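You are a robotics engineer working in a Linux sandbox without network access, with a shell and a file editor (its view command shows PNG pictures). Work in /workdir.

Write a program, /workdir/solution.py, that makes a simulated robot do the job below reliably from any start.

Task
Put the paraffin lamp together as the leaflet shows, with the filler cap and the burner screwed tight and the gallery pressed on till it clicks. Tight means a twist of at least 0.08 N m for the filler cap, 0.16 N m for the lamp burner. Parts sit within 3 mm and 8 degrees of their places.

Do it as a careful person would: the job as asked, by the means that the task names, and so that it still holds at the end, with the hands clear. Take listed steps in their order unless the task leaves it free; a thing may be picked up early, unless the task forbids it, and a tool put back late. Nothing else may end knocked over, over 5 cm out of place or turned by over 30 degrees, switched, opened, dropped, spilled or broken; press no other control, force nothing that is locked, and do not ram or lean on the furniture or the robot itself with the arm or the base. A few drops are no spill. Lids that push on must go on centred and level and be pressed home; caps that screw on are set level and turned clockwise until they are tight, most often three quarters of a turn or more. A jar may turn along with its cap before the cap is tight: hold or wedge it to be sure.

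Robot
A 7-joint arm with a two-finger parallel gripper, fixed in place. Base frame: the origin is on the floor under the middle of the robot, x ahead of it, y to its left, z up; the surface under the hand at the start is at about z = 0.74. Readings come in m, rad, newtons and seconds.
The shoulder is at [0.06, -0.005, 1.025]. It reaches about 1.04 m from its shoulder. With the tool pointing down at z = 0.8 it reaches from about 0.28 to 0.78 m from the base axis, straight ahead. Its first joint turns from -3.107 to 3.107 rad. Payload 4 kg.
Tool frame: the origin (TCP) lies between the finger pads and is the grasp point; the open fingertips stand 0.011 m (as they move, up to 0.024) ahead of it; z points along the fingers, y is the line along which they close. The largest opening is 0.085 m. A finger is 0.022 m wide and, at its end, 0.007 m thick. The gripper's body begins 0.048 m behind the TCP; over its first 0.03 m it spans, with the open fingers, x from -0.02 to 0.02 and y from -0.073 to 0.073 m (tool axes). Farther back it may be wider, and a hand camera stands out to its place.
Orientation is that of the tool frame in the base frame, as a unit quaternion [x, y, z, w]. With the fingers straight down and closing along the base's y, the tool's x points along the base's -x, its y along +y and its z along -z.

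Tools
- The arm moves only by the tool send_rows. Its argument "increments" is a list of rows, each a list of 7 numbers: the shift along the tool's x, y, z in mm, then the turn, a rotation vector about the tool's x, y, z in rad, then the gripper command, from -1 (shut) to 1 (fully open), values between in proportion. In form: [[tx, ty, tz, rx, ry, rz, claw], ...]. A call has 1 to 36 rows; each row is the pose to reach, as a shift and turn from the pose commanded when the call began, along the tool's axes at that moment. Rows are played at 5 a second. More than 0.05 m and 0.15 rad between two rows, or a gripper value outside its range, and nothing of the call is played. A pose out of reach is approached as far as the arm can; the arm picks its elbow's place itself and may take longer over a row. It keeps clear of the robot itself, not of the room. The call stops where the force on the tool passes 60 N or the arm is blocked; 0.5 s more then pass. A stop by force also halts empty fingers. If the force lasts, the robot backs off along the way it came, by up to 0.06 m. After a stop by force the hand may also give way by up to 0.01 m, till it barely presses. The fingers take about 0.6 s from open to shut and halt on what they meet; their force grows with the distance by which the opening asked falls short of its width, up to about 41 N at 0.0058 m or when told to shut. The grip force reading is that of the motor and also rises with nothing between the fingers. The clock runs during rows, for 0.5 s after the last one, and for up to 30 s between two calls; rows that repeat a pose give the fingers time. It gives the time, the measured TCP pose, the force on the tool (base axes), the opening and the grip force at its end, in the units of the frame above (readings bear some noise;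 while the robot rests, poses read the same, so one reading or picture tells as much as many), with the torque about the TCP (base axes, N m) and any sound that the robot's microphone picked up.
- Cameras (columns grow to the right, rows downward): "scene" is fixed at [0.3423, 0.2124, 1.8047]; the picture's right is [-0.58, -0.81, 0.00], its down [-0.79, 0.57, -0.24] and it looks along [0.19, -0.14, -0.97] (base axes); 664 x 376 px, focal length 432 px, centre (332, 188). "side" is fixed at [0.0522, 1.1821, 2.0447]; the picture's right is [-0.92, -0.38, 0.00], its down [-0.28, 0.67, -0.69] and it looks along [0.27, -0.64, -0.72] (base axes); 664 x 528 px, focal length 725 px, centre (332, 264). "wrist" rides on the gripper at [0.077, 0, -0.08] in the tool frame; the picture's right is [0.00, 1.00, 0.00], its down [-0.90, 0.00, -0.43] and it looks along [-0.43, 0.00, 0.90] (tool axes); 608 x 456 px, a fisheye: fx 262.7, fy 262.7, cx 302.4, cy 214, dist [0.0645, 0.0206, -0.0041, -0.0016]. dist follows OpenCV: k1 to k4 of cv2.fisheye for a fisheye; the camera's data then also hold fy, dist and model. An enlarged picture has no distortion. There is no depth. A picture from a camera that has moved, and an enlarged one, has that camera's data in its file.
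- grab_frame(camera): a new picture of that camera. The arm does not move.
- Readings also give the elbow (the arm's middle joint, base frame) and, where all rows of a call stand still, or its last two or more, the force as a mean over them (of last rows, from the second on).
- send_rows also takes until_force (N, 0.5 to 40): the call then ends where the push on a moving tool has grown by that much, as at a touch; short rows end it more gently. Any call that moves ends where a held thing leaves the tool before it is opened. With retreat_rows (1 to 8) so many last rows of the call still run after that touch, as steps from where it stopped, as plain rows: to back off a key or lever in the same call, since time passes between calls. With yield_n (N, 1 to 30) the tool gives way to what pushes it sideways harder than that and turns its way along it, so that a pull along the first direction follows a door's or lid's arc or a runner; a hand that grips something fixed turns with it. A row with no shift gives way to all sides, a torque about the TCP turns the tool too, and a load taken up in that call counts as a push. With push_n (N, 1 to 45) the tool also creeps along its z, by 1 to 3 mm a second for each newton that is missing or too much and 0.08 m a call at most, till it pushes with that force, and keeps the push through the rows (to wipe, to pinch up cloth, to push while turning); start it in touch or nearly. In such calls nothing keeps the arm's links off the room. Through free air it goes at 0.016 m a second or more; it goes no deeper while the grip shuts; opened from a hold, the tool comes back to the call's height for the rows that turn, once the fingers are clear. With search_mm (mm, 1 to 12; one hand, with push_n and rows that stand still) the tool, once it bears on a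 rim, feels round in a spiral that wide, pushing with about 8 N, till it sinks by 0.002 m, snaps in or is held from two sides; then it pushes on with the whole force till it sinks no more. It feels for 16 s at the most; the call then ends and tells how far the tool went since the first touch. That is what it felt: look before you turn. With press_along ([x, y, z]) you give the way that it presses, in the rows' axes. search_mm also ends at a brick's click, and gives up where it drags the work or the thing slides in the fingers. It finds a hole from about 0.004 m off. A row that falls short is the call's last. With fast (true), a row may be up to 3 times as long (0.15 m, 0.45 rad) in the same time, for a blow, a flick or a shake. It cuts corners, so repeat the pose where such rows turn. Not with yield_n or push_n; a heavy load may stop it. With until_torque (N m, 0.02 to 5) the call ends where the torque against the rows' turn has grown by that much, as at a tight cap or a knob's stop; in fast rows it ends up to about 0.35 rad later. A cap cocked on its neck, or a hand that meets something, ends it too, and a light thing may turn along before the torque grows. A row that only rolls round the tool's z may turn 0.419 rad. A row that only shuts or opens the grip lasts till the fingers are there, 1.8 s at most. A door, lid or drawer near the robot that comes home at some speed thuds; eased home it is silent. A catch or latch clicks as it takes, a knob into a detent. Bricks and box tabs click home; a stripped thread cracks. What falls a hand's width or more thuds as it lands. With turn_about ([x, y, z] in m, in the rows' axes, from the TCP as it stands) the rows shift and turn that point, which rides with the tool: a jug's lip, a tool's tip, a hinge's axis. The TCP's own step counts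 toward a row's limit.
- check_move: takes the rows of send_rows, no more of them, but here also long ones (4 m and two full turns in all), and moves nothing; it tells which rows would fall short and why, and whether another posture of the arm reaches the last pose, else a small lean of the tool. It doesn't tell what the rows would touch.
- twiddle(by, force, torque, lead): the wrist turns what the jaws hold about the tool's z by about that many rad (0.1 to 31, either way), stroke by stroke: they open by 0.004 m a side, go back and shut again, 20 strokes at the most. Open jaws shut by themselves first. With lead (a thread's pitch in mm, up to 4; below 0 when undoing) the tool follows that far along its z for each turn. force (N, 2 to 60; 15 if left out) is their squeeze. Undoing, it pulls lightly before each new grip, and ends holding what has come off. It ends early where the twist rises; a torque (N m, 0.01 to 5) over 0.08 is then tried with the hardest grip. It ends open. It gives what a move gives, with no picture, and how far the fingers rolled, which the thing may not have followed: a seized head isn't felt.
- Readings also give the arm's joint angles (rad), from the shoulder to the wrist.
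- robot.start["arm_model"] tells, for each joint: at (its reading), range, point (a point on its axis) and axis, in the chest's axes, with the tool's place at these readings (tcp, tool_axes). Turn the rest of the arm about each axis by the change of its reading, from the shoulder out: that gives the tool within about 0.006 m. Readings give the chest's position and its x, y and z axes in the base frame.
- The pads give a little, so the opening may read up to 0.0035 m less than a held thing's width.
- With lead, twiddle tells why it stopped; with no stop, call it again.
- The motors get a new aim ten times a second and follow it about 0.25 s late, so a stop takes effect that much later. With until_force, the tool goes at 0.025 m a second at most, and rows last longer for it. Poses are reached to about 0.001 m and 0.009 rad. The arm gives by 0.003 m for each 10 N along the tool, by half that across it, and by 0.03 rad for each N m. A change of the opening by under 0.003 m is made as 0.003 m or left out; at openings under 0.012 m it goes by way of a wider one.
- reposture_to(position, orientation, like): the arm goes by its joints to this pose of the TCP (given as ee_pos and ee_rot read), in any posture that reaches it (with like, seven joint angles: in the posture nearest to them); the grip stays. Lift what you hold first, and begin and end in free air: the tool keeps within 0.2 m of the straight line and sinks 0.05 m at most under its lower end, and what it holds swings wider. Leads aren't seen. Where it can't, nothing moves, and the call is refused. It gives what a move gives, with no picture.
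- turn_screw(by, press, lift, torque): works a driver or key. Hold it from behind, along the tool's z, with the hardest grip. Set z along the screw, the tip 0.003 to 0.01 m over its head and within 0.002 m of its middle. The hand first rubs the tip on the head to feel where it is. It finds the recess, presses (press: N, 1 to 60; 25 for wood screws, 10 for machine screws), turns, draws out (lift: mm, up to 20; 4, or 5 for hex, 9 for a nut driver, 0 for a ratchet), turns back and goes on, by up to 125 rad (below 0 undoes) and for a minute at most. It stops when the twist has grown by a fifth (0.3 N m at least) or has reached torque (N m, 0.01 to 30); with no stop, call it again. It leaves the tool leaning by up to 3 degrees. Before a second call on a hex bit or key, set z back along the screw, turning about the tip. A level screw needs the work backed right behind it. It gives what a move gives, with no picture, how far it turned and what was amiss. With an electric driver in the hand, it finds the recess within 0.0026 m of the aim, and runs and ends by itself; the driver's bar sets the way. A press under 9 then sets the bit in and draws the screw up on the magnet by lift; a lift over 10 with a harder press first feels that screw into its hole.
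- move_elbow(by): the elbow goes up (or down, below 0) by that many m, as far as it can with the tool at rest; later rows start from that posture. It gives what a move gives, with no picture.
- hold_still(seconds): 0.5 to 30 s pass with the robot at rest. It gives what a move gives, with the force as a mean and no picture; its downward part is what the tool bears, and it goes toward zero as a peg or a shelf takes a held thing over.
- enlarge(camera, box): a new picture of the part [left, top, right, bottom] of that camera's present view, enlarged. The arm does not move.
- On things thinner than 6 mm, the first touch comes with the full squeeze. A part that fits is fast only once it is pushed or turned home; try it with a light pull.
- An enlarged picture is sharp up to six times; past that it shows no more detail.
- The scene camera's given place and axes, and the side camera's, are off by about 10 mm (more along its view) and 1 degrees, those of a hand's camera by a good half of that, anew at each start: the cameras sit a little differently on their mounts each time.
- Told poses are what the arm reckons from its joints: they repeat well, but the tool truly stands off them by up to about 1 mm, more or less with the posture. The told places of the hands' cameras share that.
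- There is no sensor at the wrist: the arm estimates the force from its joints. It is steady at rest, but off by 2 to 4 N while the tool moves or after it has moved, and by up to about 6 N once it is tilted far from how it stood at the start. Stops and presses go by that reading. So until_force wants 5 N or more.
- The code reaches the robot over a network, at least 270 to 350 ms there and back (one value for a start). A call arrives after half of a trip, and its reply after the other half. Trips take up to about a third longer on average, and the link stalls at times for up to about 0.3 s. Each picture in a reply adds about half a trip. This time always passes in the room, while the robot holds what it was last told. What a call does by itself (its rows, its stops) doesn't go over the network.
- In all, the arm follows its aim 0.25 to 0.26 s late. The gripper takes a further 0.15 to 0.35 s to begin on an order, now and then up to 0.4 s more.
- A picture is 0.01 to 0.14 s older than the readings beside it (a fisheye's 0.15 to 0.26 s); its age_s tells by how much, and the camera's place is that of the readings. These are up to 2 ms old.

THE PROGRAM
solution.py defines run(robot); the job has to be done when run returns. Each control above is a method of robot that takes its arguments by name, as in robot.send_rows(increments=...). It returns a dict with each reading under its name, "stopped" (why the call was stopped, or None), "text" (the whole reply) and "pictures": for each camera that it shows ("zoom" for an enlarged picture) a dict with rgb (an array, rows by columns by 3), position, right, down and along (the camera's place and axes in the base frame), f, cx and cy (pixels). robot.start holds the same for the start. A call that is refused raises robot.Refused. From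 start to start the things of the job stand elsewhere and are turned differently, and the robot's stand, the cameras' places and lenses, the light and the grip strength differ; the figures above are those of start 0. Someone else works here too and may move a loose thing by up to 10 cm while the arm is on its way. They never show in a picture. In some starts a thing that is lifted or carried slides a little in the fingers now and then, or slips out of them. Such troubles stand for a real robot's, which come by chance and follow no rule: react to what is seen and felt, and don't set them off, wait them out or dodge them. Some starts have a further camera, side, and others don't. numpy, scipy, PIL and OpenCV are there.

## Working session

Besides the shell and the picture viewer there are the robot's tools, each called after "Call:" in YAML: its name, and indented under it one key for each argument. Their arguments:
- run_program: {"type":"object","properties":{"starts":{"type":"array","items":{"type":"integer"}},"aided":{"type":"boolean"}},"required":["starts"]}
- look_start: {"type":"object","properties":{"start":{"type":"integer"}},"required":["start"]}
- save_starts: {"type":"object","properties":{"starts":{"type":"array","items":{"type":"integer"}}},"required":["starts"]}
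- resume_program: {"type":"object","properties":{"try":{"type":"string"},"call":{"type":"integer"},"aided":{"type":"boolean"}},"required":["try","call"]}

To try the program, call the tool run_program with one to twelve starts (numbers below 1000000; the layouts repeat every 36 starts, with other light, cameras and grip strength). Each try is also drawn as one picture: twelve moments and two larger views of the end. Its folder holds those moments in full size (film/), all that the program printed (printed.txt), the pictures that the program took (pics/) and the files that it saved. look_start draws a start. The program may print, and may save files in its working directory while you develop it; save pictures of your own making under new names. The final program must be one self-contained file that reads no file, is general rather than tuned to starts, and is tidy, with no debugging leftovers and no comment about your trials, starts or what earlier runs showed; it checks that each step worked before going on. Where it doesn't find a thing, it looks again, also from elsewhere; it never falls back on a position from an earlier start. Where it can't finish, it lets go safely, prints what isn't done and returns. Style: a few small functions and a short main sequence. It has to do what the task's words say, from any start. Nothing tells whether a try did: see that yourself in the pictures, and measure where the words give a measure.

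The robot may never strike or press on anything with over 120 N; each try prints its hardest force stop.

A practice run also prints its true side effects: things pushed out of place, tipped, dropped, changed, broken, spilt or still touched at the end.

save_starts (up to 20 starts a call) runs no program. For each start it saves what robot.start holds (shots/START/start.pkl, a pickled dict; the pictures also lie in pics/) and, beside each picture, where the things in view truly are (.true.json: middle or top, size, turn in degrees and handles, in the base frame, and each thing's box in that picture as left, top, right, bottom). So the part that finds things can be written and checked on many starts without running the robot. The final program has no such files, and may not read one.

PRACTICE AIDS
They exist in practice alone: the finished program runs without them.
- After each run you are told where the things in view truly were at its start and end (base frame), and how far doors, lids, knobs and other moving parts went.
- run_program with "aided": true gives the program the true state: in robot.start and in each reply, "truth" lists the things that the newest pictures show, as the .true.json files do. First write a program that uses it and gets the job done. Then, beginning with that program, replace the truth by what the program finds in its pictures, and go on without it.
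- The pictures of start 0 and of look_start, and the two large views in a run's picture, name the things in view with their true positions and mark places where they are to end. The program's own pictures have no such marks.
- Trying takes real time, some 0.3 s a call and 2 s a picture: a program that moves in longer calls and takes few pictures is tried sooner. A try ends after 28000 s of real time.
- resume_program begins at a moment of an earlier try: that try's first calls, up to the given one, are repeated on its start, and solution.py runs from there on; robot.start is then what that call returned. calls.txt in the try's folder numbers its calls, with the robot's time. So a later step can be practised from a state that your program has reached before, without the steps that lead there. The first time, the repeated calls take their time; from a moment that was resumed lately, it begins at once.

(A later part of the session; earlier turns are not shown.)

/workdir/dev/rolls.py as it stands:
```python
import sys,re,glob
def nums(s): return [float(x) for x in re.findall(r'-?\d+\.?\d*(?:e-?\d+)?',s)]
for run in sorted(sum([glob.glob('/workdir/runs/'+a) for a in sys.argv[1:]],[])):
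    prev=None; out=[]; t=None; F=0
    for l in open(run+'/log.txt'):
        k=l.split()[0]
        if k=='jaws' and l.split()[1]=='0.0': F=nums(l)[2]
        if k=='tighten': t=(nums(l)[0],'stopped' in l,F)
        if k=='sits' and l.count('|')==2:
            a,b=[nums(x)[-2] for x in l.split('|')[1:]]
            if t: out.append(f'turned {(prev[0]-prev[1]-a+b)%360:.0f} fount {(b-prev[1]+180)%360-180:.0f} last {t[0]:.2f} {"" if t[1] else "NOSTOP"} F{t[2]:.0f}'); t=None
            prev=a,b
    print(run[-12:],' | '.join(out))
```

Call:
run_program:
  starts: [1027,1029,1009,1003]
  aided: true

```text
start 1027: the program ran to its end; ended at 1191 s after 622 calls; force stops 0; side effects: none; picture: runs/047_start1027/film.png
truly, at the start (base frame, m): green lamp fount middle [0.63, -0.119, 0.804], turned 164.0 degrees; wick sleeve middle [0.524, 0.088, 0.771], turned -90.0 degrees; flame spreader middle [0.604, 0.082, 0.765], turned -90.0 degrees; shade ring middle [0.555, -0.325, 0.749], turned -86.0 degrees; glass chimney middle [0.425, -0.499, 0.805], turned -142.0 degrees; white lamp shade middle [0.677, -0.411, 0.787], turned -86.0 degrees; smoke cap middle [0.684, 0.087, 0.759], turned -90.0 degrees; filler cap middle [0.529, 0.157, 0.751], turned 94.0 degrees; lamp burner middle [0.605, 0.202, 0.769], turned -90.0 degrees; chimney gallery middle [0.685, 0.201, 0.754], turned 0.0 degrees; red lamp tray middle [0.616, -0.369, 0.745], turned -86.0 degrees
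truly, at the end (base frame, m): green lamp fount middle [0.63, -0.119, 0.804], turned 163.0 degrees; wick sleeve middle [0.63, -0.119, 0.843], turned -126.0 degrees; flame spreader middle [0.63, -0.118, 0.869], turned -111.0 degrees; shade ring middle [0.631, -0.119, 0.85], turned -71.0 degrees; glass chimney middle [0.63, -0.119, 0.927], turned -92.0 degrees; white lamp shade middle [0.632, -0.118, 0.891], turned -64.0 degrees; smoke cap middle [0.63, -0.119, 0.998], turned -110.0 degrees; filler cap middle [0.608, -0.076, 0.824], turned 31.0 degrees; lamp burner middle [0.628, -0.123, 0.842], turned 61.0 degrees; chimney gallery middle [0.63, -0.119, 0.867], turned -26.0 degrees; lamp leaflet middle [0.878, -0.05, 0.873], turned -89.0 degrees; blue lamp tray middle [0.604, 0.142, 0.752], turned -90.0 degrees
The lamp is assembled.

start 1029: the program ran to its end; ended at 954 s after 463 calls; force stops 0; side effects: none; picture: runs/047_start1029/film.png
truly, at the start (base frame, m): green lamp fount middle [0.61, -0.06, 0.804], turned -90.0 degrees; wick sleeve middle [0.57, 0.13, 0.771], turned -90.0 degrees; flame spreader middle [0.65, 0.125, 0.765], turned -90.0 degrees; shade ring middle [0.593, -0.29, 0.749], turned -94.0 degrees; glass chimney middle [0.564, -0.424, 0.809], turned -58.0 degrees; white lamp shade middle [0.701, -0.392, 0.787], turned -94.0 degrees; smoke cap middle [0.73, 0.13, 0.759], turned -90.0 degrees; filler cap middle [0.486, 0.313, 0.747], turned -104.0 degrees; lamp burner middle [0.65, 0.245, 0.769], turned -90.0 degrees; chimney gallery middle [0.73, 0.245, 0.754], turned 0.0 degrees; blue lamp tray middle [0.65, 0.185, 0.752], turned -90.0 degrees
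truly, at the end (base frame, m): green lamp fount middle [0.61, -0.06, 0.804], turned -92.0 degrees; wick sleeve middle [0.61, -0.061, 0.843], turned -118.0 degrees; flame spreader middle [0.611, -0.06, 0.869], turned -108.0 degrees; shade ring middle [0.61, -0.06, 0.85], turned -126.0 degrees; glass chimney middle [0.61, -0.061, 0.927], turned -24.0 degrees; white lamp shade middle [0.611, -0.06, 0.891], turned -69.0 degrees; smoke cap middle [0.61, -0.06, 0.998], turned -107.0 degrees; filler cap middle [0.575, -0.093, 0.824], turned -142.0 degrees; lamp burner middle [0.608, -0.065, 0.842], turned 62.0 degrees; chimney gallery middle [0.61, -0.06, 0.867], turned -27.0 degrees; blue lamp tray middle [0.65, 0.185, 0.752], turned -90.0 degrees
The lamp is assembled.

start 1009: the program ran to its end; ended at 885 s after 410 calls; force stops 0; side effects: none; picture: runs/047_start1009/film.png
truly, at the start (base frame, m): green lamp fount middle [0.619, -0.121, 0.804], turned -99.0 degrees; wick sleeve middle [0.52, 0.08, 0.771], turned -90.0 degrees; flame spreader middle [0.6, 0.075, 0.765], turned -90.0 degrees; shade ring middle [0.553, -0.305, 0.749], turned -93.0 degrees; glass chimney middle [0.526, -0.439, 0.809], turned -46.0 degrees; white lamp shade middle [0.664, -0.405, 0.787], turned -93.0 degrees; smoke cap middle [0.68, 0.08, 0.759], turned -90.0 degrees; filler cap middle [0.537, 0.23, 0.751], turned -122.0 degrees; lamp burner middle [0.6, 0.195, 0.769], turned -90.0 degrees; chimney gallery middle [0.68, 0.195, 0.754], turned 0.0 degrees; blue lamp tray middle [0.6, 0.135, 0.752], turned -90.0 degrees
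truly, at the end (base frame, m): green lamp fount middle [0.622, -0.123, 0.804], turned -104.0 degrees; wick sleeve middle [0.623, -0.122, 0.843], turned -114.0 degrees; flame spreader middle [0.622, -0.122, 0.869], turned -113.0 degrees; shade ring middle [0.622, -0.123, 0.85], turned -72.0 degrees; glass chimney middle [0.621, -0.123, 0.927], turned -15.0 degrees; white lamp shade middle [0.623, -0.122, 0.891], turned -68.0 degrees; smoke cap middle [0.622, -0.123, 0.998], turned -112.0 degrees; filler cap middle [0.581, -0.147, 0.824], turned -145.0 degrees; lamp burner middle [0.619, -0.127, 0.842], turned 57.0 degrees; chimney gallery middle [0.622, -0.123, 0.867], turned -27.0 degrees; lamp leaflet middle [0.864, -0.108, 0.873], turned -87.0 degrees; blue lamp tray middle [0.6, 0.134, 0.752], turned -90.0 degrees; red lamp tray middle [0.609, -0.356, 0.745], turned -93.0 degrees
The lamp is assembled.

start 1003: the program ran to its end; ended at 956 s after 464 calls; force stops 0; side effects: none; picture: runs/047_start1003/film.png
truly, at the start (base frame, m): green lamp fount middle [0.61, -0.16, 0.804], turned -90.0 degrees; wick sleeve middle [0.587, 0.044, 0.771], turned -90.0 degrees; flame spreader middle [0.667, 0.039, 0.765], turned -90.0 degrees; shade ring middle [0.604, -0.37, 0.749], turned -102.0 degrees; glass chimney middle [0.47, -0.554, 0.805], turned -75.0 degrees; white lamp shade middle [0.697, -0.486, 0.787], turned -102.0 degrees; smoke cap middle [0.747, 0.044, 0.759], turned -90.0 degrees; filler cap middle [0.572, 0.109, 0.751], turned 44.0 degrees; lamp burner middle [0.667, 0.16, 0.769], turned -90.0 degrees; chimney gallery middle [0.747, 0.159, 0.754], turned 0.0 degrees
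truly, at the end (base frame, m): green lamp fount middle [0.612, -0.162, 0.804], turned -93.0 degrees; wick sleeve middle [0.613, -0.161, 0.843], turned -113.0 degrees; flame spreader middle [0.612, -0.161, 0.869], turned -110.0 degrees; shade ring middle [0.611, -0.161, 0.85], turned -76.0 degrees; glass chimney middle [0.611, -0.161, 0.927], turned -37.0 degrees; white lamp shade middle [0.612, -0.161, 0.891], turned -81.0 degrees; smoke cap middle [0.612, -0.161, 0.998], turned -110.0 degrees; filler cap middle [0.576, -0.194, 0.824], turned 76.0 degrees; lamp burner middle [0.613, -0.167, 0.842], turned 101.0 degrees; chimney gallery middle [0.612, -0.162, 0.867], turned -30.0 degrees; blue lamp tray middle [0.667, 0.099, 0.752], turned -90.0 degrees
The lamp is assembled.
```

```bash
cd /workdir && cp dev/final8.py solution.py; python3 dev/lowers.py '047*' | cut -c1-200; python3 dev/rolls.py '047*'; awk '/== wick/,/== lamp/' runs/047_start1029/log.txt | grep -v jaws | cut -c1-220; awk '/== flame/,/== shade/' runs/047_start1027/log.txt | grep -vE 'jaws|move' | cut -c1-220
```

```text
filler cap 4 est pct [0.2 0.2 0.3 0.4 0.5] bias 0.3 sd 0.1 stopped 0.75
    blocked: []
wick sleeve 4 est pct [-0.5 -0.5 -0.   0.5  0.5] bias -0.0 sd 0.5 stopped 0.25
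    blocked: []
lamp burner 4 est pct [-0.3 -0.2 -0.1  0.   0.1] bias -0.1 sd 0.1 stopped 0.75
    blocked: []
flame spreader 4 est pct [1.1 1.1 1.4 2.4 2.7] bias 1.7 sd 0.6 stopped 1.0
    blocked: []
shade ring 4 est pct [-0.2 -0.1  0.   0.1  0.2] bias 0.0 sd 0.1 stopped 0.75
    blocked: []
chimney gallery 5 est pct [-0.2 -0.2 -0.   0.1  0.1] bias -0.1 sd 0.1 stopped 0.2
    blocked: [(8.6, 9, '047_start1027')]
glass chimney 4 est pct [0.  0.  0.1 0.3 0.4] bias 0.9 sd 0.3 stopped 0.25
    blocked: []
white lamp shade 4 est pct [-0.5 -0.4 -0.2 -0.1  0. ] bias -0.2 sd 0.2 stopped 0.0
    blocked: []
smoke cap 5 est pct [-0.2 -0.1  0.1  0.3  0.4] bias 0.8 sd 0.6 stopped 0.2
    blocked: [(9.4, 8, '047_start1027')]
47_start1003 turned 359 fount -1 last 0.62 NOSTOP F29 | turned 180 fount -2 last 0.60 NOSTOP F30
47_start1009 turned 1 fount -3 last 0.06  F42 | turned 181 fount -2 last 0.44 NOSTOP F42
47_start1027 turned 1 fount 0 last 0.09  F40 | turned 180 fount -1 last 0.45 NOSTOP F40
47_start1029 turned 359 fount -2 last 0.17  F30 | turned 180 fount 0 last 0.59 NOSTOP F30
== wick sleeve 308.6 42.96
   move [574.14 -94.39 926.69] [0.95 0.  ] err [0.16 0.49 0.41] rot [ 0.56 -3.77 -0.  ] F [0.6, 2.3, -1.8] q [-0.36  0.63 -0.31  1.41  0.19  1.14  0.98] w 37.5  
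   move [496.67 111.52 926.69] [0.25 0.  ] err [ 0.23  0.08 -0.49] rot [-7.44 -4.97 -1.33] F [0.3, 0.7, -0.3] q [ 0.14  0.46 -0.16  1.68  0.1   1.01 -0.09] w 37.5  
   move [496.67 111.52 919.69] [0.25 0.  ] err [-0.27 -0.02 -0.99] rot [-3.72 -2.48  2.64] F [-0.2, 0.4, 0.2] q [ 0.14  0.47 -0.17  1.69  0.1   0.99 -0.08] w 37.5  {'until_force': 10}
  over [569.91 129.42 744.42] 0.96 | true [0.57, 0.13, 0.771] foot 0.744 yaw -90.0 tilt 0
  pose 0.0 0.0 gap 56.87
   move [569.91 129.42 919.52] [0.25 0.  ] err [ 0.39  0.08 -0.92] rot [3.22 6.45 2.64] F [-0.4, 1.8, 0.5] q [ 0.15  0.63 -0.15  1.4   0.1   1.12 -0.07] w 37.5  
   move [569.91 129.42 838.87] [0.25 0.  ] err [-0.21 -0.02 -0.37] rot [3.72 2.48 2.64] F [0.3, 1.0, 1.1] q [ 0.16  0.73 -0.14  1.5   0.11  0.92 -0.08] w 37.5  {'until_force': 10}
  hover [570.04 129.11 743.69] 0.88
   move [570.04 129.11 799.13] [0.25 0.  ] err [-0.24 -0.31 -0.43] rot [3.72 2.48 2.64] F [0.6, 0.6, -0.4] q [ 0.17  0.79 -0.13  1.54  0.12  0.82 -0.09] w 37.5  {'until_force': 10}
  last [570.14 128.74 743.69] 0.92 y 0.22 | true [0.57, 0.13, 0.771] foot 0.744 yaw -90.0 tilt 0
   move [569.99 129.05 834.05] [0.25 0.  ] err [0.41 0.15 0.65] rot [-3.97 -0.5   2.64] F [0.7, 0.9, 0.0] q [ 0.17  0.73 -0.13  1.51  0.12  0.91 -0.09] w 21.5  
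   move [570.03 129.07 951.8 ] [0.25 0.  ] err [-0.03  0.13 -0.  ] rot [-4.22  1.49  2.64] F [1.4, 1.5, -1.5] q [ 0.16  0.59 -0.14  1.35  0.09  1.21 -0.06] w 21.5  
   move [558.48 -54.96 951.8 ] [-0.11 -0.  ] err [-0.78 -0.54 -0.2 ] rot [ 3.72 -2.69 -4.03] F [-0.9, 2.5, -1.9] q [-0.14  0.53 -0.03  1.45  0.01  1.16 -0.01] w 21.5  
   move [558.48 -54.96 935.8 ] [-0.11 -0.  ] err [-0.48 -0.04 -0.4 ] rot [ 1.72 -2.58 -2.03] F [-0.4, 1.7, -0.9] q [-0.13  0.55 -0.03  1.48  0.02  1.11 -0.01] w 21.5  {'until_force': 10}
  hold top [0.25 0.36 0.17] d [-0.01  0.02  0.06] tilt [0.26 0.09 0.  ] 0.92 w 21.5 | true [0.559, -0.054, 0.908] foot 0.881 yaw -111.0 tilt 0
  lamp [-0.21 -0.49  0.  ] 0.87 | true [0.61, -0.06, 0.804] foot 0.74 yaw -92.0 tilt 0
   move [609.36 -61.16 935.86] [-0.11  0.  ] err [0.04 0.16 0.04] rot [ 2.23  1.97 -0.03] F [0.7, -0.3, -2.0] q [-0.13  0.66 -0.02  1.27  0.01  1.21 -0.01] w 21.5  
   move [609.36 -61.16 873.86] [-0.11  0.  ] err [-0.16  0.16  1.74] rot [ 2.23  1.97 -2.02] F [1.5, 0.4, -0.5] q [-0.13  0.73 -0.02  1.36  0.02  1.06 -0.01] w 21.5  {'until_force': 7}
   move [609.36 -61.16 873.86] [-0.11  0.  ] err [-0.16  0.06  0.04] rot [ 2.23  1.97 -2.02] F [1.3, -0.2, -0.5] q [-0.13  0.73 -0.02  1.36  0.02  1.05 -0.01] w 21.5  {'until_force': 7}
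   move [609.36 -61.16 867.86] [-0.11  0.  ] err [0.44 0.36 3.04] rot [ 2.23  1.97 -2.02] F [0.4, 0.2, 0.8] q [-0.13  0.73 -0.02  1.36  0.02  1.05 -0.01] w 20.8 stopped in row 11: the force on the tool changed by as much
  LOWER [0.33 0.49 0.04] True
  hold top [-0.32  0.31 -0.13] d [-0.57 -0.05 -0.3 ] tilt [-0.57 -0.3   0.  ] 0.91 w 20.8 | true [0.609, -0.06, 0.844] foot 0.816 yaw -117.0 tilt 0
   move [609.71 -60.82 915.  ] [-0.11 -0.  ] err [-0.91 -0.18  0.  ] rot [-4.12 -1.88  0.  ] F [0.0, 0.1, 0.1] q [-0.12  0.68 -0.02  1.31  0.02  1.15 -0.01] w 36.7  
  sits [-0.16 -0.19  0.4 ] top [-0.4  -0.24  0.4 ] tilt 0.26 0.89 | true [0.609, -0.06, 0.843] foot 0.816 yaw -118.0 tilt 0 | true [0.61, -0.06, 0.804] foot 0.74 yaw -92.0 tilt 0
== lamp burner 357.0 44.83
== flame spreader 636.5 70.91
  over [604.9   82.8  746.44] 1.0 | true [0.604, 0.082, 0.765] foot 0.747 yaw -90.0 tilt 0
  pose 0.0 0.0 gap 51.13
  hover [604.68  82.6  749.08] 0.68
  last [604.71  82.71 749.08] 0.56 y 0.21 | true [0.604, 0.082, 0.765] foot 0.747 yaw -90.0 tilt 0
  hold top [ 0.08  0.02 11.77] d [ 0.06 -0.1  -0.04] tilt [-0.74  0.02  0.01] 0.84 w 19.1 | true [0.581, -0.109, 0.899] foot 0.881 yaw -111.0 tilt 1
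  lamp [0.56 0.19 0.  ] 0.88 | true [0.63, -0.119, 0.804] foot 0.74 yaw 163.0 tilt 0
  LOWER [-0.06  0.09  2.73] True
  hold top [ 0.01  0.03 11.81] d [-0.07  0.01  0.04] tilt [ 0.8  -0.04 -0.01] 0.74 w 19.1 | true [0.63, -0.118, 0.87] foot 0.851 yaw -111.0 tilt 0
  sits [-0.39  0.39  0.69] top [-0.87  0.34  0.69] tilt 0.78 0.91 | true [0.63, -0.118, 0.869] foot 0.851 yaw -111.0 tilt 0 | true [0.63, -0.119, 0.804] foot 0.74 yaw 163.0 tilt 0
== shade ring 680.7 72.4
```

```bash
cd /workdir && grep -vE '^   (move|jaws)|TWIDDLE|  spot' runs/047_start1027/log.txt | grep -B4 -A3 -E 'LOST|NOGRASP|UNSEATED|BLOCKED|thud' | cut -c1-190; echo ------; grep -B3 -E 'LOST|thud' runs/047_start1027/log.txt | cut -c1-260; echo -----; grep -hE 'LOST|NOGRASP|thud' runs/047_start1003/log.txt runs/047_start1029/log.txt
```

```text
  over [605.34 197.72 743.27] 0.88 | true [0.605, 0.202, 0.769] foot 0.744 yaw -90.0 tilt 0
  pose 0.0 0.0 gap 49.15
  hover [605.19 197.78 744.71] 0.84
  last [605.13 197.8  744.71] 0.84 y -0.08 | true [0.605, 0.202, 0.769] foot 0.744 yaw -90.0 tilt 0
  LOST 0.0
  over [605.42 204.86 744.65] 0.9 | true [0.605, 0.209, 0.769] foot 0.744 yaw -85.0 tilt 0
  pose 0.0 0.0 gap 46.79
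  hover [605.47 204.6  744.38] 0.84
--
  over [ 555.81 -324.43  745.9 ] 0.97 | true [0.555, -0.325, 0.749] foot 0.744 yaw -86.0 tilt 0
  pose 0.12 0.0 gap 31.04
  hover [ 555.82 -324.52  744.51] 0.91
  last [ 555.57 -324.4   744.51] 0.89 y 0.27 | true [0.555, -0.325, 0.749] foot 0.744 yaw -86.0 tilt 0
  LOST 0.0
  over [ 557.66 -323.15  745.95] 0.97 | true [0.556, -0.323, 0.749] foot 0.744 yaw -86.0 tilt 0
  pose 0.12 0.0 gap 30.0
  hover [ 557.31 -322.95  744.49] 0.91
--
  hold top [-1.31 -0.03  5.62] d [-0.49  0.64  1.  ] tilt [-0.29 -0.18  0.  ] 0.87 w 50.5 | true [0.565, -0.106, 0.907] foot 0.897 yaw -27.0 tilt 0
  lamp [ 0.3 -0.5  0. ] 0.83 | true [0.63, -0.119, 0.804] foot 0.74 yaw 163.0 tilt 0
  LOWER [ 0.46  0.14 11.08] True
  hold top [ 0.36 -0.01  8.06] d [1.67 0.02 2.44] tilt [-0.14  0.05  0.  ] 0.79 w 50.2 | true [0.633, -0.119, 0.877] foot 0.867 yaw -27.0 tilt 0
  BLOCKED
  hold top [ 0.43 -0.01  7.95] d [ 0.07  0.   -0.11] tilt [ 0.02 -0.07 -0.  ] 0.87 w 50.2 | true [0.567, -0.106, 0.911] foot 0.9 yaw -27.0 tilt 0
  lamp [0.16 0.07 0.  ] 0.81 | true [0.63, -0.119, 0.804] foot 0.74 yaw 163.0 tilt 0
  LOWER [-0.2   0.25 -0.25] False
--
  over [ 425.72 -499.05  740.38] 0.66 | true [0.425, -0.499, 0.805] foot 0.74 yaw -142.0 tilt 0
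  pose 0.0 0.0 gap 189.34
  hover [ 425.94 -498.99  740.1 ] 0.65
  last [ 425.7  -498.61  740.1 ] 0.62 y 0.14 | true [0.425, -0.499, 0.805] foot 0.74 yaw -142.0 tilt 0
  LOST 0.0
  over [ 422.72 -499.86  740.08] 0.64 | true [0.422, -0.5, 0.805] foot 0.74 yaw -135.0 tilt 0
  pose 0.0 0.0 gap 191.17
  hover [ 422.9  -499.71  740.1 ] 0.65
--
  lamp [0.15 0.49 0.  ] 0.8 | true [0.63, -0.119, 0.804] foot 0.74 yaw 163.0 tilt 0
  chimney top [ 1.76 -0.86  0.  ] 0.55 | true [0.63, -0.119, 0.927] foot 0.862 yaw -92.0 tilt 0
  LOWER [1.02 0.5  9.36] True
  hold top [-0.05 -0.05  0.32] d [-0.02 -0.02 -0.02] tilt [-0.1  -0.13  0.  ] 0.93 w 43.2 | true [0.633, -0.119, 1.007] foot 0.991 yaw -111.0 tilt 1
  BLOCKED
  hold top [-0.08 -0.04  0.39] d [-0.03  0.    0.06] tilt [-0.03  0.04  0.  ] 0.92 w 43.2 | true [0.57, -0.107, 1.018] foot 1.003 yaw -110.0 tilt 1
  lamp [0.03 0.33 0.  ] 0.75 | true [0.63, -0.119, 0.804] foot 0.74 yaw 163.0 tilt 0
  chimney top [-1.73 -0.47  0.  ] 0.87 | true [0.63, -0.119, 0.927] foot 0.862 yaw -92.0 tilt 0
------
   move [605.2  198.1  955.29] [0.35 0.  ] err [-0.2   0.2   0.81] rot [ 4.05 -0.62 -0.  ] F [-0.5, -0.4, -1.6] q [ 0.29  0.72 -0.1   1.11  0.07  1.32 -0.04] w 0.0  
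   move [ 566.28 -105.06  955.29] [-0.2  0. ] err [-0.48 -0.14  0.81] rot [ 0.14 -1.37 -3.66] F [1.3, -0.3, -1.2] q [-0.17  0.56  0.06  1.39 -0.03  1.19  0.02] w 0.0  
   move [ 566.28 -105.06  941.29] [-0.2  0. ] err [-0.48  0.06  0.11] rot [-1.85 -1.16 -1.67] F [0.2, -0.4, -0.4] q [-0.17  0.57  0.06  1.42 -0.03  1.15  0.03] w 0.0  {'until_force': 10}
  LOST 0.0
--
   move [ 553.  -323.6  928.7] [-0.46  0.01] err [ 0.4  0.1 -0.8] rot [4.07 2.85 0.  ] F [0.5, -1.0, -1.3] q [-0.52  0.76  0.13  1.12 -0.09  1.27  0.19] w 0.0  
   move [532.71 -97.55 928.7 ] [-0.2  0. ] err [-0.21  0.15 -0.5 ] rot [-4.09 -2.11  3.54] F [0.6, -0.8, -1.0] q [-0.17  0.51  0.05  1.57 -0.02  1.06  0.02] w 0.0  
   move [532.71 -97.55 922.28] [-0.2  0. ] err [ 0.49 -0.15  0.32] rot [-0.11 -2.52  1.56] F [0.3, -0.2, -1.7] q [-0.18  0.52  0.04  1.57 -0.03  1.04  0.03] w 0.0  {'until_force': 10}
  LOST 0.0
--
   move [ 426.02 -498.92 1022.3 ] [-0.94  0.  ] err [   0.28   -0.58 -114.4 ] rot [ 0.    0.   -0.86] F [1.8, -1.1, -2.8] q [-0.82  0.86  0.28  1.   -0.22  1.31  0.13] w 0.0 stopped in row 1: the held thing left the tool; the commanded pose is now the measured
   move [ 426.3 -499.5 1022.3] [-0.94  0.  ] err [-0.1  0.4  0.6] rot [ 0.  0. -0.] F [-0.1, 0.1, -2.9] q [-0.85  0.81  0.28  0.71 -0.21  1.64  0.09] w 0.0  
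   move [ 567.47 -105.42 1022.3 ] [-0.2  0. ] err [ 0.63  0.22 -0.4 ] rot [-3.66 -0.05  0.1 ] F [-1.4, -2.0, -2.2] q [-0.16  0.52  0.07  1.24 -0.03  1.38  0.03] w 0.0  
  LOST 0.0
-----
  NOGRASP [ 0.58 -0.15 31.21] 43.9
  NOGRASP [-4.54  5.94 25.21] 57.5
```

```bash
cd /workdir && cp dev/main.py dev/main9.py && grep -v '#DBG' dev/main.py > solution.py && cp solution.py dev/final9.py && python3 -m py_compile solution.py && diff dev/final8.py solution.py; grep -cE 'log\(|truth|pickle|open\(|DBG' solution.py
```

```text
628c628
<         arm, yaw = self.arm, self.arm.yaw
---
>         arm, yaw, slack = self.arm, self.arm.yaw, (3 if self.held.part.torque else 5) * MM
631c631
<         return self.check_hold() and self.carried()[0].foot[2] < foot[2] + 3 * MM
---
>         return self.check_hold() and self.carried()[0].foot[2] < foot[2] + slack
0
```

Call:
run_program:
  starts: [36000,36003,36006,36009,36012,36015,36018,36021,36024,36027,36030,36033]
  aided: false

```text
start 36000: the program ran to its end; ended at 950 s after 463 calls; force stops 0; side effects: none; picture: runs/048_start36000/film.png
truly, at the start (base frame, m): green lamp fount middle [0.634, 0.116, 0.804], turned 79.0 degrees; wick sleeve middle [0.528, 0.292, 0.771], turned -92.0 degrees; flame spreader middle [0.608, 0.284, 0.765], turned -92.0 degrees; shade ring middle [0.542, -0.107, 0.749], turned -90.0 degrees; glass chimney middle [0.534, -0.318, 0.805], turned 160.0 degrees; white lamp shade middle [0.658, -0.201, 0.787], turned -90.0 degrees; smoke cap middle [0.688, 0.286, 0.759], turned -92.0 degrees; filler cap middle [0.407, 0.448, 0.747], turned -57.0 degrees; lamp burner middle [0.613, 0.404, 0.769], turned -92.0 degrees; chimney gallery middle [0.693, 0.401, 0.754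], turned -2.0 degrees; blue lamp tray middle [0.611, 0.344, 0.752], turned -92.0 degrees
truly, at the end (base frame, m): green lamp fount middle [0.635, 0.118, 0.804], turned 77.0 degrees; wick sleeve middle [0.635, 0.118, 0.843], turned -102.0 degrees; flame spreader middle [0.635, 0.118, 0.869], turned -109.0 degrees; shade ring middle [0.635, 0.117, 0.85], turned -48.0 degrees; glass chimney middle [0.634, 0.118, 0.927], turned -155.0 degrees; white lamp shade middle [0.635, 0.118, 0.891], turned -60.0 degrees; smoke cap middle [0.634, 0.118, 0.998], turned -111.0 degrees; filler cap middle [0.675, 0.143, 0.824], turned -99.0 degrees; lamp burner middle [0.632, 0.113, 0.842], turned 63.0 degrees; chimney gallery middle [0.635, 0.118, 0.867], turned -23.0 degrees; lamp leaflet middle [0.865, 0.128, 0.873], turned -93.0 degrees; blue lamp tray middle [0.611, 0.344, 0.752], turned -92.0 degrees; red lamp tray middle [0.6, -0.155, 0.745], turned -90.0 degrees
The lamp is assembled.

start 36003: the program ran to its end; ended at 919 s after 426 calls; force stops 0; side effects: none; picture: runs/048_start36003/film.png
truly, at the start (base frame, m): green lamp fount middle [0.63, 0.129, 0.804], turned -89.0 degrees; wick sleeve middle [0.73, -0.08, 0.771], turned 90.0 degrees; flame spreader middle [0.65, -0.075, 0.765], turned 90.0 degrees; shade ring middle [0.708, 0.307, 0.749], turned 90.0 degrees; glass chimney middle [0.704, 0.437, 0.809], turned -45.0 degrees; white lamp shade middle [0.592, 0.401, 0.787], turned 90.0 degrees; smoke cap middle [0.57, -0.08, 0.759], turned 90.0 degrees; filler cap middle [0.767, -0.297, 0.747], turned -20.0 degrees; lamp burner middle [0.65, -0.196, 0.769], turned 90.0 degrees; chimney gallery middle [0.57, -0.195,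 0.754], turned 180.0 degrees; lamp leaflet middle [0.392, 0.099, 0.873], turned 95.0 degrees; red lamp tray middle [0.65, 0.355, 0.745], turned 90.0 degrees
truly, at the end (base frame, m): green lamp fount middle [0.631, 0.128, 0.804], turned -92.0 degrees; wick sleeve middle [0.631, 0.128, 0.843], turned 112.0 degrees; flame spreader middle [0.631, 0.128, 0.869], turned 113.0 degrees; shade ring middle [0.631, 0.128, 0.85], turned 73.0 degrees; glass chimney middle [0.631, 0.127, 0.927], turned -67.0 degrees; white lamp shade middle [0.633, 0.127, 0.891], turned 64.0 degrees; smoke cap middle [0.632, 0.127, 0.998], turned 112.0 degrees; filler cap middle [0.596, 0.095, 0.824], turned 11.0 degrees; lamp burner middle [0.628, 0.132, 0.842], turned -62.0 degrees; chimney gallery middle [0.631, 0.128, 0.867], turned -147.0 degrees; lamp leaflet middle [0.392, 0.099, 0.873], turned 95.0 degrees; blue lamp tray middle [0.65, -0.135, 0.752], turned 90.0 degrees; red lamp tray middle [0.65, 0.355, 0.745], turned 90.0 degrees
The lamp is assembled.

start 36006: the program ran to its end; ended at 861 s after 422 calls; force stops 0; side effects: none; picture: runs/048_start36006/film.png
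truly, at the start (base frame, m): green lamp fount middle [0.69, 0.11, 0.804], turned 90.0 degrees; wick sleeve middle [0.725, -0.109, 0.771], turned 89.0 degrees; flame spreader middle [0.645, -0.103, 0.765], turned 89.0 degrees; shade ring middle [0.708, 0.3, 0.749], turned 99.0 degrees; glass chimney middle [0.804, 0.455, 0.805], turned 77.0 degrees; white lamp shade middle [0.579, 0.375, 0.787], turned 99.0 degrees; smoke cap middle [0.565, -0.107, 0.759], turned 89.0 degrees; filler cap middle [0.851, -0.264, 0.747], turned -160.0 degrees; lamp burner middle [0.643, -0.223, 0.769], turned 89.0 degrees; chimney gallery middle [0.563, -0.222, 0.754], turned 179.0 degrees; lamp leaflet middle [0.376, 0.1, 0.873], turned 93.0 degrees; red lamp tray middle [0.643, 0.339, 0.745], turned 99.0 degrees; blue lamp tray middle [0.644, -0.163, 0.752], turned 89.0 degrees
truly, at the end (base frame, m): green lamp fount middle [0.69, 0.11, 0.804], turned 89.0 degrees; wick sleeve middle [0.691, 0.111, 0.843], turned 108.0 degrees; flame spreader middle [0.691, 0.11, 0.869], turned 109.0 degrees; shade ring middle [0.691, 0.11, 0.85], turned 70.0 degrees; glass chimney middle [0.691, 0.11, 0.927], turned 55.0 degrees; white lamp shade middle [0.692, 0.11, 0.891], turned 73.0 degrees; smoke cap middle [0.691, 0.11, 0.998], turned 111.0 degrees; filler cap middle [0.725, 0.144, 0.824], turned -107.0 degrees; lamp burner middle [0.688, 0.115, 0.842], turned -61.0 degrees; chimney gallery middle [0.69, 0.11, 0.867], turned -147.0 degrees; lamp leaflet middle [0.376, 0.1, 0.873], turned 93.0 degrees; red lamp tray middle [0.643, 0.339, 0.745], turned 99.0 degrees; blue lamp tray middle [0.644, -0.163, 0.752], turned 89.0 degrees
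The lamp is assembled.

start 36009: the program ran to its end; ended at 942 s after 465 calls; force stops 0; side effects: none; picture: runs/048_start36009/film.png
truly, at the start (base frame, m): green lamp fount middle [0.61, -0.06, 0.804], turned -90.0 degrees; wick sleeve middle [0.57, 0.13, 0.771], turned -90.0 degrees; flame spreader middle [0.65, 0.125, 0.765], turned -90.0 degrees; shade ring middle [0.59, -0.252, 0.749], turned -97.0 degrees; glass chimney middle [0.539, -0.467, 0.805], turned -48.0 degrees; white lamp shade middle [0.694, -0.359, 0.787], turned -97.0 degrees; smoke cap middle [0.73, 0.13, 0.759], turned -90.0 degrees; filler cap middle [0.548, 0.345, 0.747], turned 106.0 degrees; lamp burner middle [0.65, 0.245, 0.769], turned -90.0 degrees; chimney gallery middle [0.73, 0.245, 0.754], turned 0.0 degrees
truly, at the end (base frame, m): green lamp fount middle [0.612, -0.062, 0.804], turned -94.0 degrees; wick sleeve middle [0.612, -0.062, 0.843], turned -121.0 degrees; flame spreader middle [0.612, -0.062, 0.869], turned -108.0 degrees; shade ring middle [0.612, -0.062, 0.85], turned -66.0 degrees; glass chimney middle [0.612, -0.062, 0.927], turned -11.0 degrees; white lamp shade middle [0.612, -0.061, 0.891], turned -74.0 degrees; smoke cap middle [0.612, -0.062, 0.998], turned -116.0 degrees; filler cap middle [0.576, -0.094, 0.824], turned 68.0 degrees; lamp burner middle [0.609, -0.067, 0.842], turned 60.0 degrees; chimney gallery middle [0.612, -0.062, 0.867], turned -27.0 degrees; blue lamp tray middle [0.65, 0.185, 0.752], turned -90.0 degrees
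The lamp is assembled.

start 36012: the program ran to its end; ended at 860 s after 414 calls; force stops 0; side effects: none; picture: runs/048_start36012/film.png
truly, at the start (base frame, m): green lamp fount middle [0.69, -0.04, 0.804], turned 90.0 degrees; wick sleeve middle [0.73, -0.23, 0.771], turned 90.0 degrees; flame spreader middle [0.65, -0.225, 0.765], turned 90.0 degrees; shade ring middle [0.7, 0.142, 0.749], turned 84.0 degrees; glass chimney middle [0.758, 0.368, 0.805], turned -155.0 degrees; white lamp shade middle [0.595, 0.248, 0.787], turned 84.0 degrees; smoke cap middle [0.57, -0.23, 0.759], turned 90.0 degrees; filler cap middle [0.758, -0.437, 0.747], turned -90.0 degrees; lamp burner middle [0.65, -0.346, 0.769], turned 90.0 degrees; chimney gallery middle [0.57, -0.345, 0.754], turned 180.0 degrees; lamp leaflet middle [0.394, -0.043, 0.873], turned 91.0 degrees; red lamp tray middle [0.647, 0.196, 0.745], turned 84.0 degrees
truly, at the end (base frame, m): green lamp fount middle [0.69, -0.039, 0.804], turned 86.0 degrees; wick sleeve middle [0.69, -0.04, 0.843], turned 106.0 degrees; flame spreader middle [0.69, -0.039, 0.869], turned 107.0 degrees; shade ring middle [0.69, -0.04, 0.85], turned 57.0 degrees; glass chimney middle [0.69, -0.04, 0.927], turned 174.0 degrees; white lamp shade middle [0.69, -0.04, 0.891], turned 56.0 degrees; smoke cap middle [0.689, -0.04, 0.998], turned 111.0 degrees; filler cap middle [0.726, -0.007, 0.824], turned -28.0 degrees; lamp burner middle [0.687, -0.035, 0.842], turned -65.0 degrees; chimney gallery middle [0.69, -0.039, 0.867], turned -149.0 degrees; lamp leaflet middle [0.394, -0.043, 0.873], turned 91.0 degrees; red lamp tray middle [0.647, 0.196, 0.745], turned 84.0 degrees; blue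 lamp tray middle [0.65, -0.285, 0.752], turned 90.0 degrees
truly, parts that move: barrel pump handle turns from 0 (shut) to 40 (open) degrees: -0 at the start, -0 to -0 on the way, -0 at the end
The lamp is assembled.

start 36015: the program ran to its end; ended at 867 s after 411 calls; force stops 0; side effects: none; picture: runs/048_start36015/film.png
truly, at the start (base frame, m): green lamp fount middle [0.616, -0.037, 0.804], turned -44.0 degrees; wick sleeve middle [0.73, -0.23, 0.771], turned 90.0 degrees; flame spreader middle [0.65, -0.225, 0.765], turned 90.0 degrees; shade ring middle [0.708, 0.157, 0.749], turned 90.0 degrees; glass chimney middle [0.834, 0.351, 0.805], turned 50.0 degrees; white lamp shade middle [0.592, 0.251, 0.787], turned 90.0 degrees; smoke cap middle [0.57, -0.23, 0.759], turned 90.0 degrees; filler cap middle [0.854, -0.381, 0.747], turned -72.0 degrees; lamp burner middle [0.65, -0.346, 0.769], turned 90.0 degrees; chimney gallery middle [0.57, -0.345, 0.754], turned 180.0 degrees; lamp leaflet middle [0.383, -0.041, 0.873], turned 91.0 degrees
truly, at the end (base frame, m): green lamp fount middle [0.62, -0.037, 0.804], turned -50.0 degrees; wick sleeve middle [0.62, -0.036, 0.843], turned 105.0 degrees; flame spreader middle [0.62, -0.037, 0.869], turned 108.0 degrees; shade ring middle [0.62, -0.037, 0.85], turned 60.0 degrees; glass chimney middle [0.619, -0.037, 0.927], turned 22.0 degrees; white lamp shade middle [0.62, -0.037, 0.891], turned 61.0 degrees; smoke cap middle [0.619, -0.037, 0.998], turned 110.0 degrees; filler cap middle [0.616, -0.085, 0.824], turned -10.0 degrees; lamp burner middle [0.618, -0.032, 0.842], turned -66.0 degrees; chimney gallery middle [0.62, -0.037, 0.867], turned -149.0 degrees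; lamp leaflet middle [0.383, -0.041, 0.873], turned 91.0 degrees; red lamp tray middle [0.65, 0.205, 0.745], turned 90.0 degrees
truly, parts that move: barrel pump handle turns from 0 (shut) to 40 (open) degrees: -0 at the start, -0 to -0 on the way, -0 at the end
The lamp is assembled.

start 36018: the program ran to its end; ended at 846 s after 420 calls; force stops 0; side effects: none; picture: runs/048_start36018/film.png
truly, at the start (base frame, m): green lamp fount middle [0.668, -0.071, 0.804], turned -165.0 degrees; wick sleeve middle [0.57, 0.13, 0.771], turned -90.0 degrees; flame spreader middle [0.65, 0.125, 0.765], turned -90.0 degrees; shade ring middle [0.592, -0.257, 0.749], turned -90.0 degrees; glass chimney middle [0.542, -0.465, 0.805], turned -59.0 degrees; white lamp shade middle [0.708, -0.351, 0.787], turned -90.0 degrees; smoke cap middle [0.73, 0.13, 0.759], turned -90.0 degrees; filler cap middle [0.593, 0.201, 0.751], turned -68.0 degrees; lamp burner middle [0.65, 0.245, 0.769], turned -90.0 degrees; chimney gallery middle [0.73, 0.245, 0.754], turned 0.0 degrees; blue lamp tray middle [0.65, 0.185, 0.752], turned -90.0 degrees
truly, at the end (base frame, m): green lamp fount middle [0.668, -0.073, 0.804], turned -170.0 degrees; wick sleeve middle [0.669, -0.073, 0.843], turned -117.0 degrees; flame spreader middle [0.669, -0.073, 0.869], turned -109.0 degrees; shade ring middle [0.668, -0.072, 0.85], turned -66.0 degrees; glass chimney middle [0.668, -0.073, 0.927], turned -22.0 degrees; white lamp shade middle [0.669, -0.073, 0.891], turned -69.0 degrees; smoke cap middle [0.668, -0.073, 0.998], turned -108.0 degrees; filler cap middle [0.629, -0.045, 0.824], turned -99.0 degrees; lamp burner middle [0.665, -0.077, 0.842],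 turned 58.0 degrees; chimney gallery middle [0.668, -0.073, 0.867], turned -27.0 degrees; lamp leaflet middle [0.915, -0.027, 0.873], turned -88.0 degrees; red lamp tray middle [0.65, -0.305, 0.745], turned -90.0 degrees; blue lamp tray middle [0.65, 0.185, 0.752], turned -90.0 degrees
The lamp is assembled.

start 36021: the program ran to its end; ended at 997 s after 480 calls; force stops 0; side effects: none; picture: runs/048_start36021/film.png
truly, at the start (base frame, m): green lamp fount middle [0.61, -0.06, 0.804], turned -90.0 degrees; wick sleeve middle [0.57, 0.13, 0.771], turned -90.0 degrees; flame spreader middle [0.65, 0.125, 0.765], turned -90.0 degrees; shade ring middle [0.593, -0.29, 0.749], turned -94.0 degrees; glass chimney middle [0.564, -0.424, 0.809], turned -58.0 degrees; white lamp shade middle [0.701, -0.392, 0.787], turned -94.0 degrees; smoke cap middle [0.73, 0.13, 0.759], turned -90.0 degrees; filler cap middle [0.486, 0.313, 0.747], turned -104.0 degrees; lamp burner middle [0.65, 0.245, 0.769], turned -90.0 degrees; chimney gallery middle [0.73, 0.245, 0.754], turned 0.0 degrees; blue lamp tray middle [0.65, 0.185, 0.752], turned -90.0 degrees
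truly, at the end (base frame, m): green lamp fount middle [0.609, -0.06, 0.804], turned -92.0 degrees; wick sleeve middle [0.61, -0.061, 0.843], turned -121.0 degrees; flame spreader middle [0.61, -0.06, 0.869], turned -108.0 degrees; shade ring middle [0.61, -0.06, 0.85], turned -62.0 degrees; glass chimney middle [0.609, -0.061, 0.927], turned -22.0 degrees; white lamp shade middle [0.611, -0.06, 0.891], turned -69.0 degrees; smoke cap middle [0.61, -0.061, 0.998], turned -107.0 degrees; filler cap middle [0.574, -0.093, 0.824], turned -142.0 degrees; lamp burner middle [0.607, -0.065, 0.842], turned 66.0 degrees; chimney gallery middle [0.609, -0.06, 0.867], turned -26.0 degrees; blue lamp tray middle [0.65, 0.185, 0.752], turned -90.0 degrees
The lamp is assembled.

start 36024: the program ran to its end; ended at 901 s after 410 calls; force stops 0; side effects: none; picture: runs/048_start36024/film.png
truly, at the start (base frame, m): green lamp fount middle [0.614, 0.002, 0.804], turned 152.0 degrees; wick sleeve middle [0.73, -0.18, 0.771], turned 90.0 degrees; flame spreader middle [0.65, -0.175, 0.765], turned 90.0 degrees; shade ring middle [0.708, 0.207, 0.749], turned 90.0 degrees; glass chimney middle [0.751, 0.416, 0.805], turned 133.0 degrees; white lamp shade middle [0.592, 0.301, 0.787], turned 90.0 degrees; smoke cap middle [0.57, -0.18, 0.759], turned 90.0 degrees; filler cap middle [0.809, -0.245, 0.747], turned -157.0 degrees; lamp burner middle [0.65, -0.295, 0.769], turned 90.0 degrees; chimney gallery middle [0.57, -0.295, 0.754], turned -180.0 degrees; lamp leaflet middle [0.384, -0.009, 0.873], turned 94.0 degrees; blue lamp tray middle [0.65, -0.235, 0.752], turned 90.0 degrees
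truly, at the end (base frame, m): green lamp fount middle [0.611, 0.001, 0.804], turned 146.0 degrees; wick sleeve middle [0.611, 0.002, 0.843], turned 114.0 degrees; flame spreader middle [0.611, 0.002, 0.869], turned 106.0 degrees; shade ring middle [0.61, 0.001, 0.85], turned 60.0 degrees; glass chimney middle [0.611, 0.001, 0.927], turned 102.0 degrees; white lamp shade middle [0.611, 0.002, 0.891], turned 61.0 degrees; smoke cap middle [0.61, 0.002, 0.998], turned 109.0 degrees; filler cap middle [0.601, 0.049, 0.824], turned -174.0 degrees; lamp burner middle [0.609, 0.006, 0.842], turned -67.0 degrees; chimney gallery middle [0.611, 0.001, 0.867], turned -149.0 degrees; lamp leaflet middle [0.384, -0.009, 0.873], turned 94.0 degrees; blue lamp tray middle [0.65, -0.235, 0.752], turned 90.0 degrees
truly, parts that move: barrel pump handle turns from 0 (shut) to 40 (open) degrees: -0 at the start, -0 to -0 on the way, -0 at the end
The lamp is assembled.

start 36027: the program ran to its end; ended at 974 s after 469 calls; force stops 0; side effects: none; picture: runs/048_start36027/film.png
truly, at the start (base frame, m): green lamp fount middle [0.693, -0.034, 0.804], turned -83.0 degrees; wick sleeve middle [0.57, 0.13, 0.771], turned -90.0 degrees; flame spreader middle [0.65, 0.125, 0.765], turned -90.0 degrees; shade ring middle [0.582, -0.264, 0.749], turned -87.0 degrees; glass chimney middle [0.596, -0.388, 0.809], turned -72.0 degrees; white lamp shade middle [0.703, -0.352, 0.787], turned -87.0 degrees; smoke cap middle [0.73, 0.13, 0.759], turned -90.0 degrees; filler cap middle [0.444, 0.327, 0.747], turned 90.0 degrees; lamp burner middle [0.65, 0.245, 0.769], turned -90.0 degrees; chimney gallery middle [0.73, 0.245, 0.754], turned 0.0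 degrees
truly, at the end (base frame, m): green lamp fount middle [0.695, -0.035, 0.804], turned -85.0 degrees; wick sleeve middle [0.695, -0.035, 0.843], turned -110.0 degrees; flame spreader middle [0.695, -0.035, 0.869], turned -105.0 degrees; shade ring middle [0.695, -0.035, 0.85], turned -63.0 degrees; glass chimney middle [0.695, -0.036, 0.927], turned -39.0 degrees; white lamp shade middle [0.696, -0.034, 0.891], turned -55.0 degrees; smoke cap middle [0.695, -0.035, 0.998], turned -104.0 degrees; filler cap middle [0.664, -0.072, 0.824], turned 64.0 degrees; lamp burner middle [0.693, -0.04, 0.842], turned 64.0 degrees; chimney gallery middle [0.695, -0.035, 0.867], turned -23.0 degrees; lamp leaflet middle [0.924, 0.034, 0.873], turned -91.0 degrees; blue lamp tray middle [0.65, 0.185, 0.752], turned -90.0 degrees
The lamp is assembled.

start 36030: the program ran to its end; ended at 958 s after 474 calls; force stops 0; side effects: none; picture: runs/048_start36030/film.png
truly, at the start (base frame, m): green lamp fount middle [0.69, 0.06, 0.804], turned 90.0 degrees; wick sleeve middle [0.73, -0.13, 0.771], turned 90.0 degrees; flame spreader middle [0.65, -0.125, 0.765], turned 90.0 degrees; shade ring middle [0.708, 0.257, 0.749], turned 90.0 degrees; glass chimney middle [0.809, 0.422, 0.805], turned -23.0 degrees; white lamp shade middle [0.592, 0.351, 0.787], turned 90.0 degrees; smoke cap middle [0.57, -0.13, 0.759], turned 90.0 degrees; filler cap middle [0.804, -0.335, 0.747], turned -143.0 degrees; lamp burner middle [0.65, -0.246, 0.769], turned 90.0 degrees; chimney gallery middle [0.57, -0.245, 0.754], turned 180.0 degrees; lamp leaflet middle [0.385, 0.03, 0.873], turned 92.0 degrees
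truly, at the end (base frame, m): green lamp fount middle [0.69, 0.06, 0.804], turned 88.0 degrees; wick sleeve middle [0.69, 0.06, 0.843], turned 118.0 degrees; flame spreader middle [0.69, 0.06, 0.869], turned 107.0 degrees; shade ring middle [0.69, 0.06, 0.85], turned 65.0 degrees; glass chimney middle [0.691, 0.06, 0.927], turned -47.0 degrees; white lamp shade middle [0.691, 0.06, 0.891], turned 62.0 degrees; smoke cap middle [0.69, 0.059, 0.998], turned 109.0 degrees; filler cap middle [0.725, 0.093, 0.824], turned -90.0 degrees; lamp burner middle [0.688, 0.065, 0.842], turned -69.0 degrees; chimney gallery middle [0.69, 0.06, 0.867], turned -149.0 degrees; lamp leaflet middle [0.385, 0.03, 0.873], turned 92.0 degrees; blue lamp tray middle [0.65, -0.185, 0.752], turned 90.0 degrees; red lamp tray middle [0.65, 0.305, 0.745], turned 90.0 degrees
truly, parts that move: barrel pump handle turns from 0 (shut) to 40 (open) degrees: -0 at the start, -0 to -0 on the way, -0 at the end
The lamp is assembled.

start 36033: the program ran to its end; ended at 317 s after 196 calls; force stops 0; side effects: none; picture: runs/048_start36033/film.png
truly, at the start (base frame, m): green lamp fount middle [0.633, -0.032, 0.804], turned -176.0 degrees; wick sleeve middle [0.726, -0.268, 0.771], turned 84.0 degrees; flame spreader middle [0.647, -0.254, 0.765], turned 84.0 degrees; shade ring middle [0.7, 0.169, 0.749], turned 91.0 degrees; glass chimney middle [0.859, 0.332, 0.805], turned 176.0 degrees; white lamp shade middle [0.583, 0.261, 0.787], turned 91.0 degrees; smoke cap middle [0.567, -0.251, 0.759], turned 84.0 degrees; filler cap middle [0.715, -0.343, 0.751], turned -126.0 degrees; lamp burner middle [0.635, -0.374, 0.769], turned 84.0 degrees; chimney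 gallery middle [0.555, -0.366, 0.754], turned 174.0 degrees; lamp leaflet middle [0.386, -0.037, 0.873], turned 88.0 degrees
truly, at the end (base frame, m): green lamp fount middle [0.633, -0.032, 0.804], turned -176.0 degrees; wick sleeve middle [0.726, -0.268, 0.771], turned 84.0 degrees; flame spreader middle [0.647, -0.254, 0.765], turned 84.0 degrees; shade ring middle [0.7, 0.169, 0.749], turned 91.0 degrees; glass chimney middle [0.859, 0.332, 0.805], turned 176.0 degrees; white lamp shade middle [0.583, 0.261, 0.787], turned 91.0 degrees; smoke cap middle [0.567, -0.251, 0.759], turned 84.0 degrees; filler cap middle [0.715, -0.343, 0.751], turned -126.0 degrees; lamp burner middle [0.635, -0.374, 0.769], turned 84.0 degrees; chimney gallery middle [0.555, -0.366, 0.754], turned 174.0 degrees; lamp leaflet middle [0.386, -0.037, 0.873], turned 88.0 degrees; red lamp tray middle [0.642, 0.216, 0.745], turned 91.0 degrees; blue lamp tray middle [0.641, -0.314, 0.752], turned 84.0 degrees
truly, parts that move: barrel pump handle turns from 0 (shut) to 40 (open) degrees: -0 at the start, -0 to -0 on the way, -0 at the end
Not done: filler cap, wick sleeve, lamp burner, flame spreader, shade ring, chimney gallery, glass chimney, white lamp shade, smoke cap
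```

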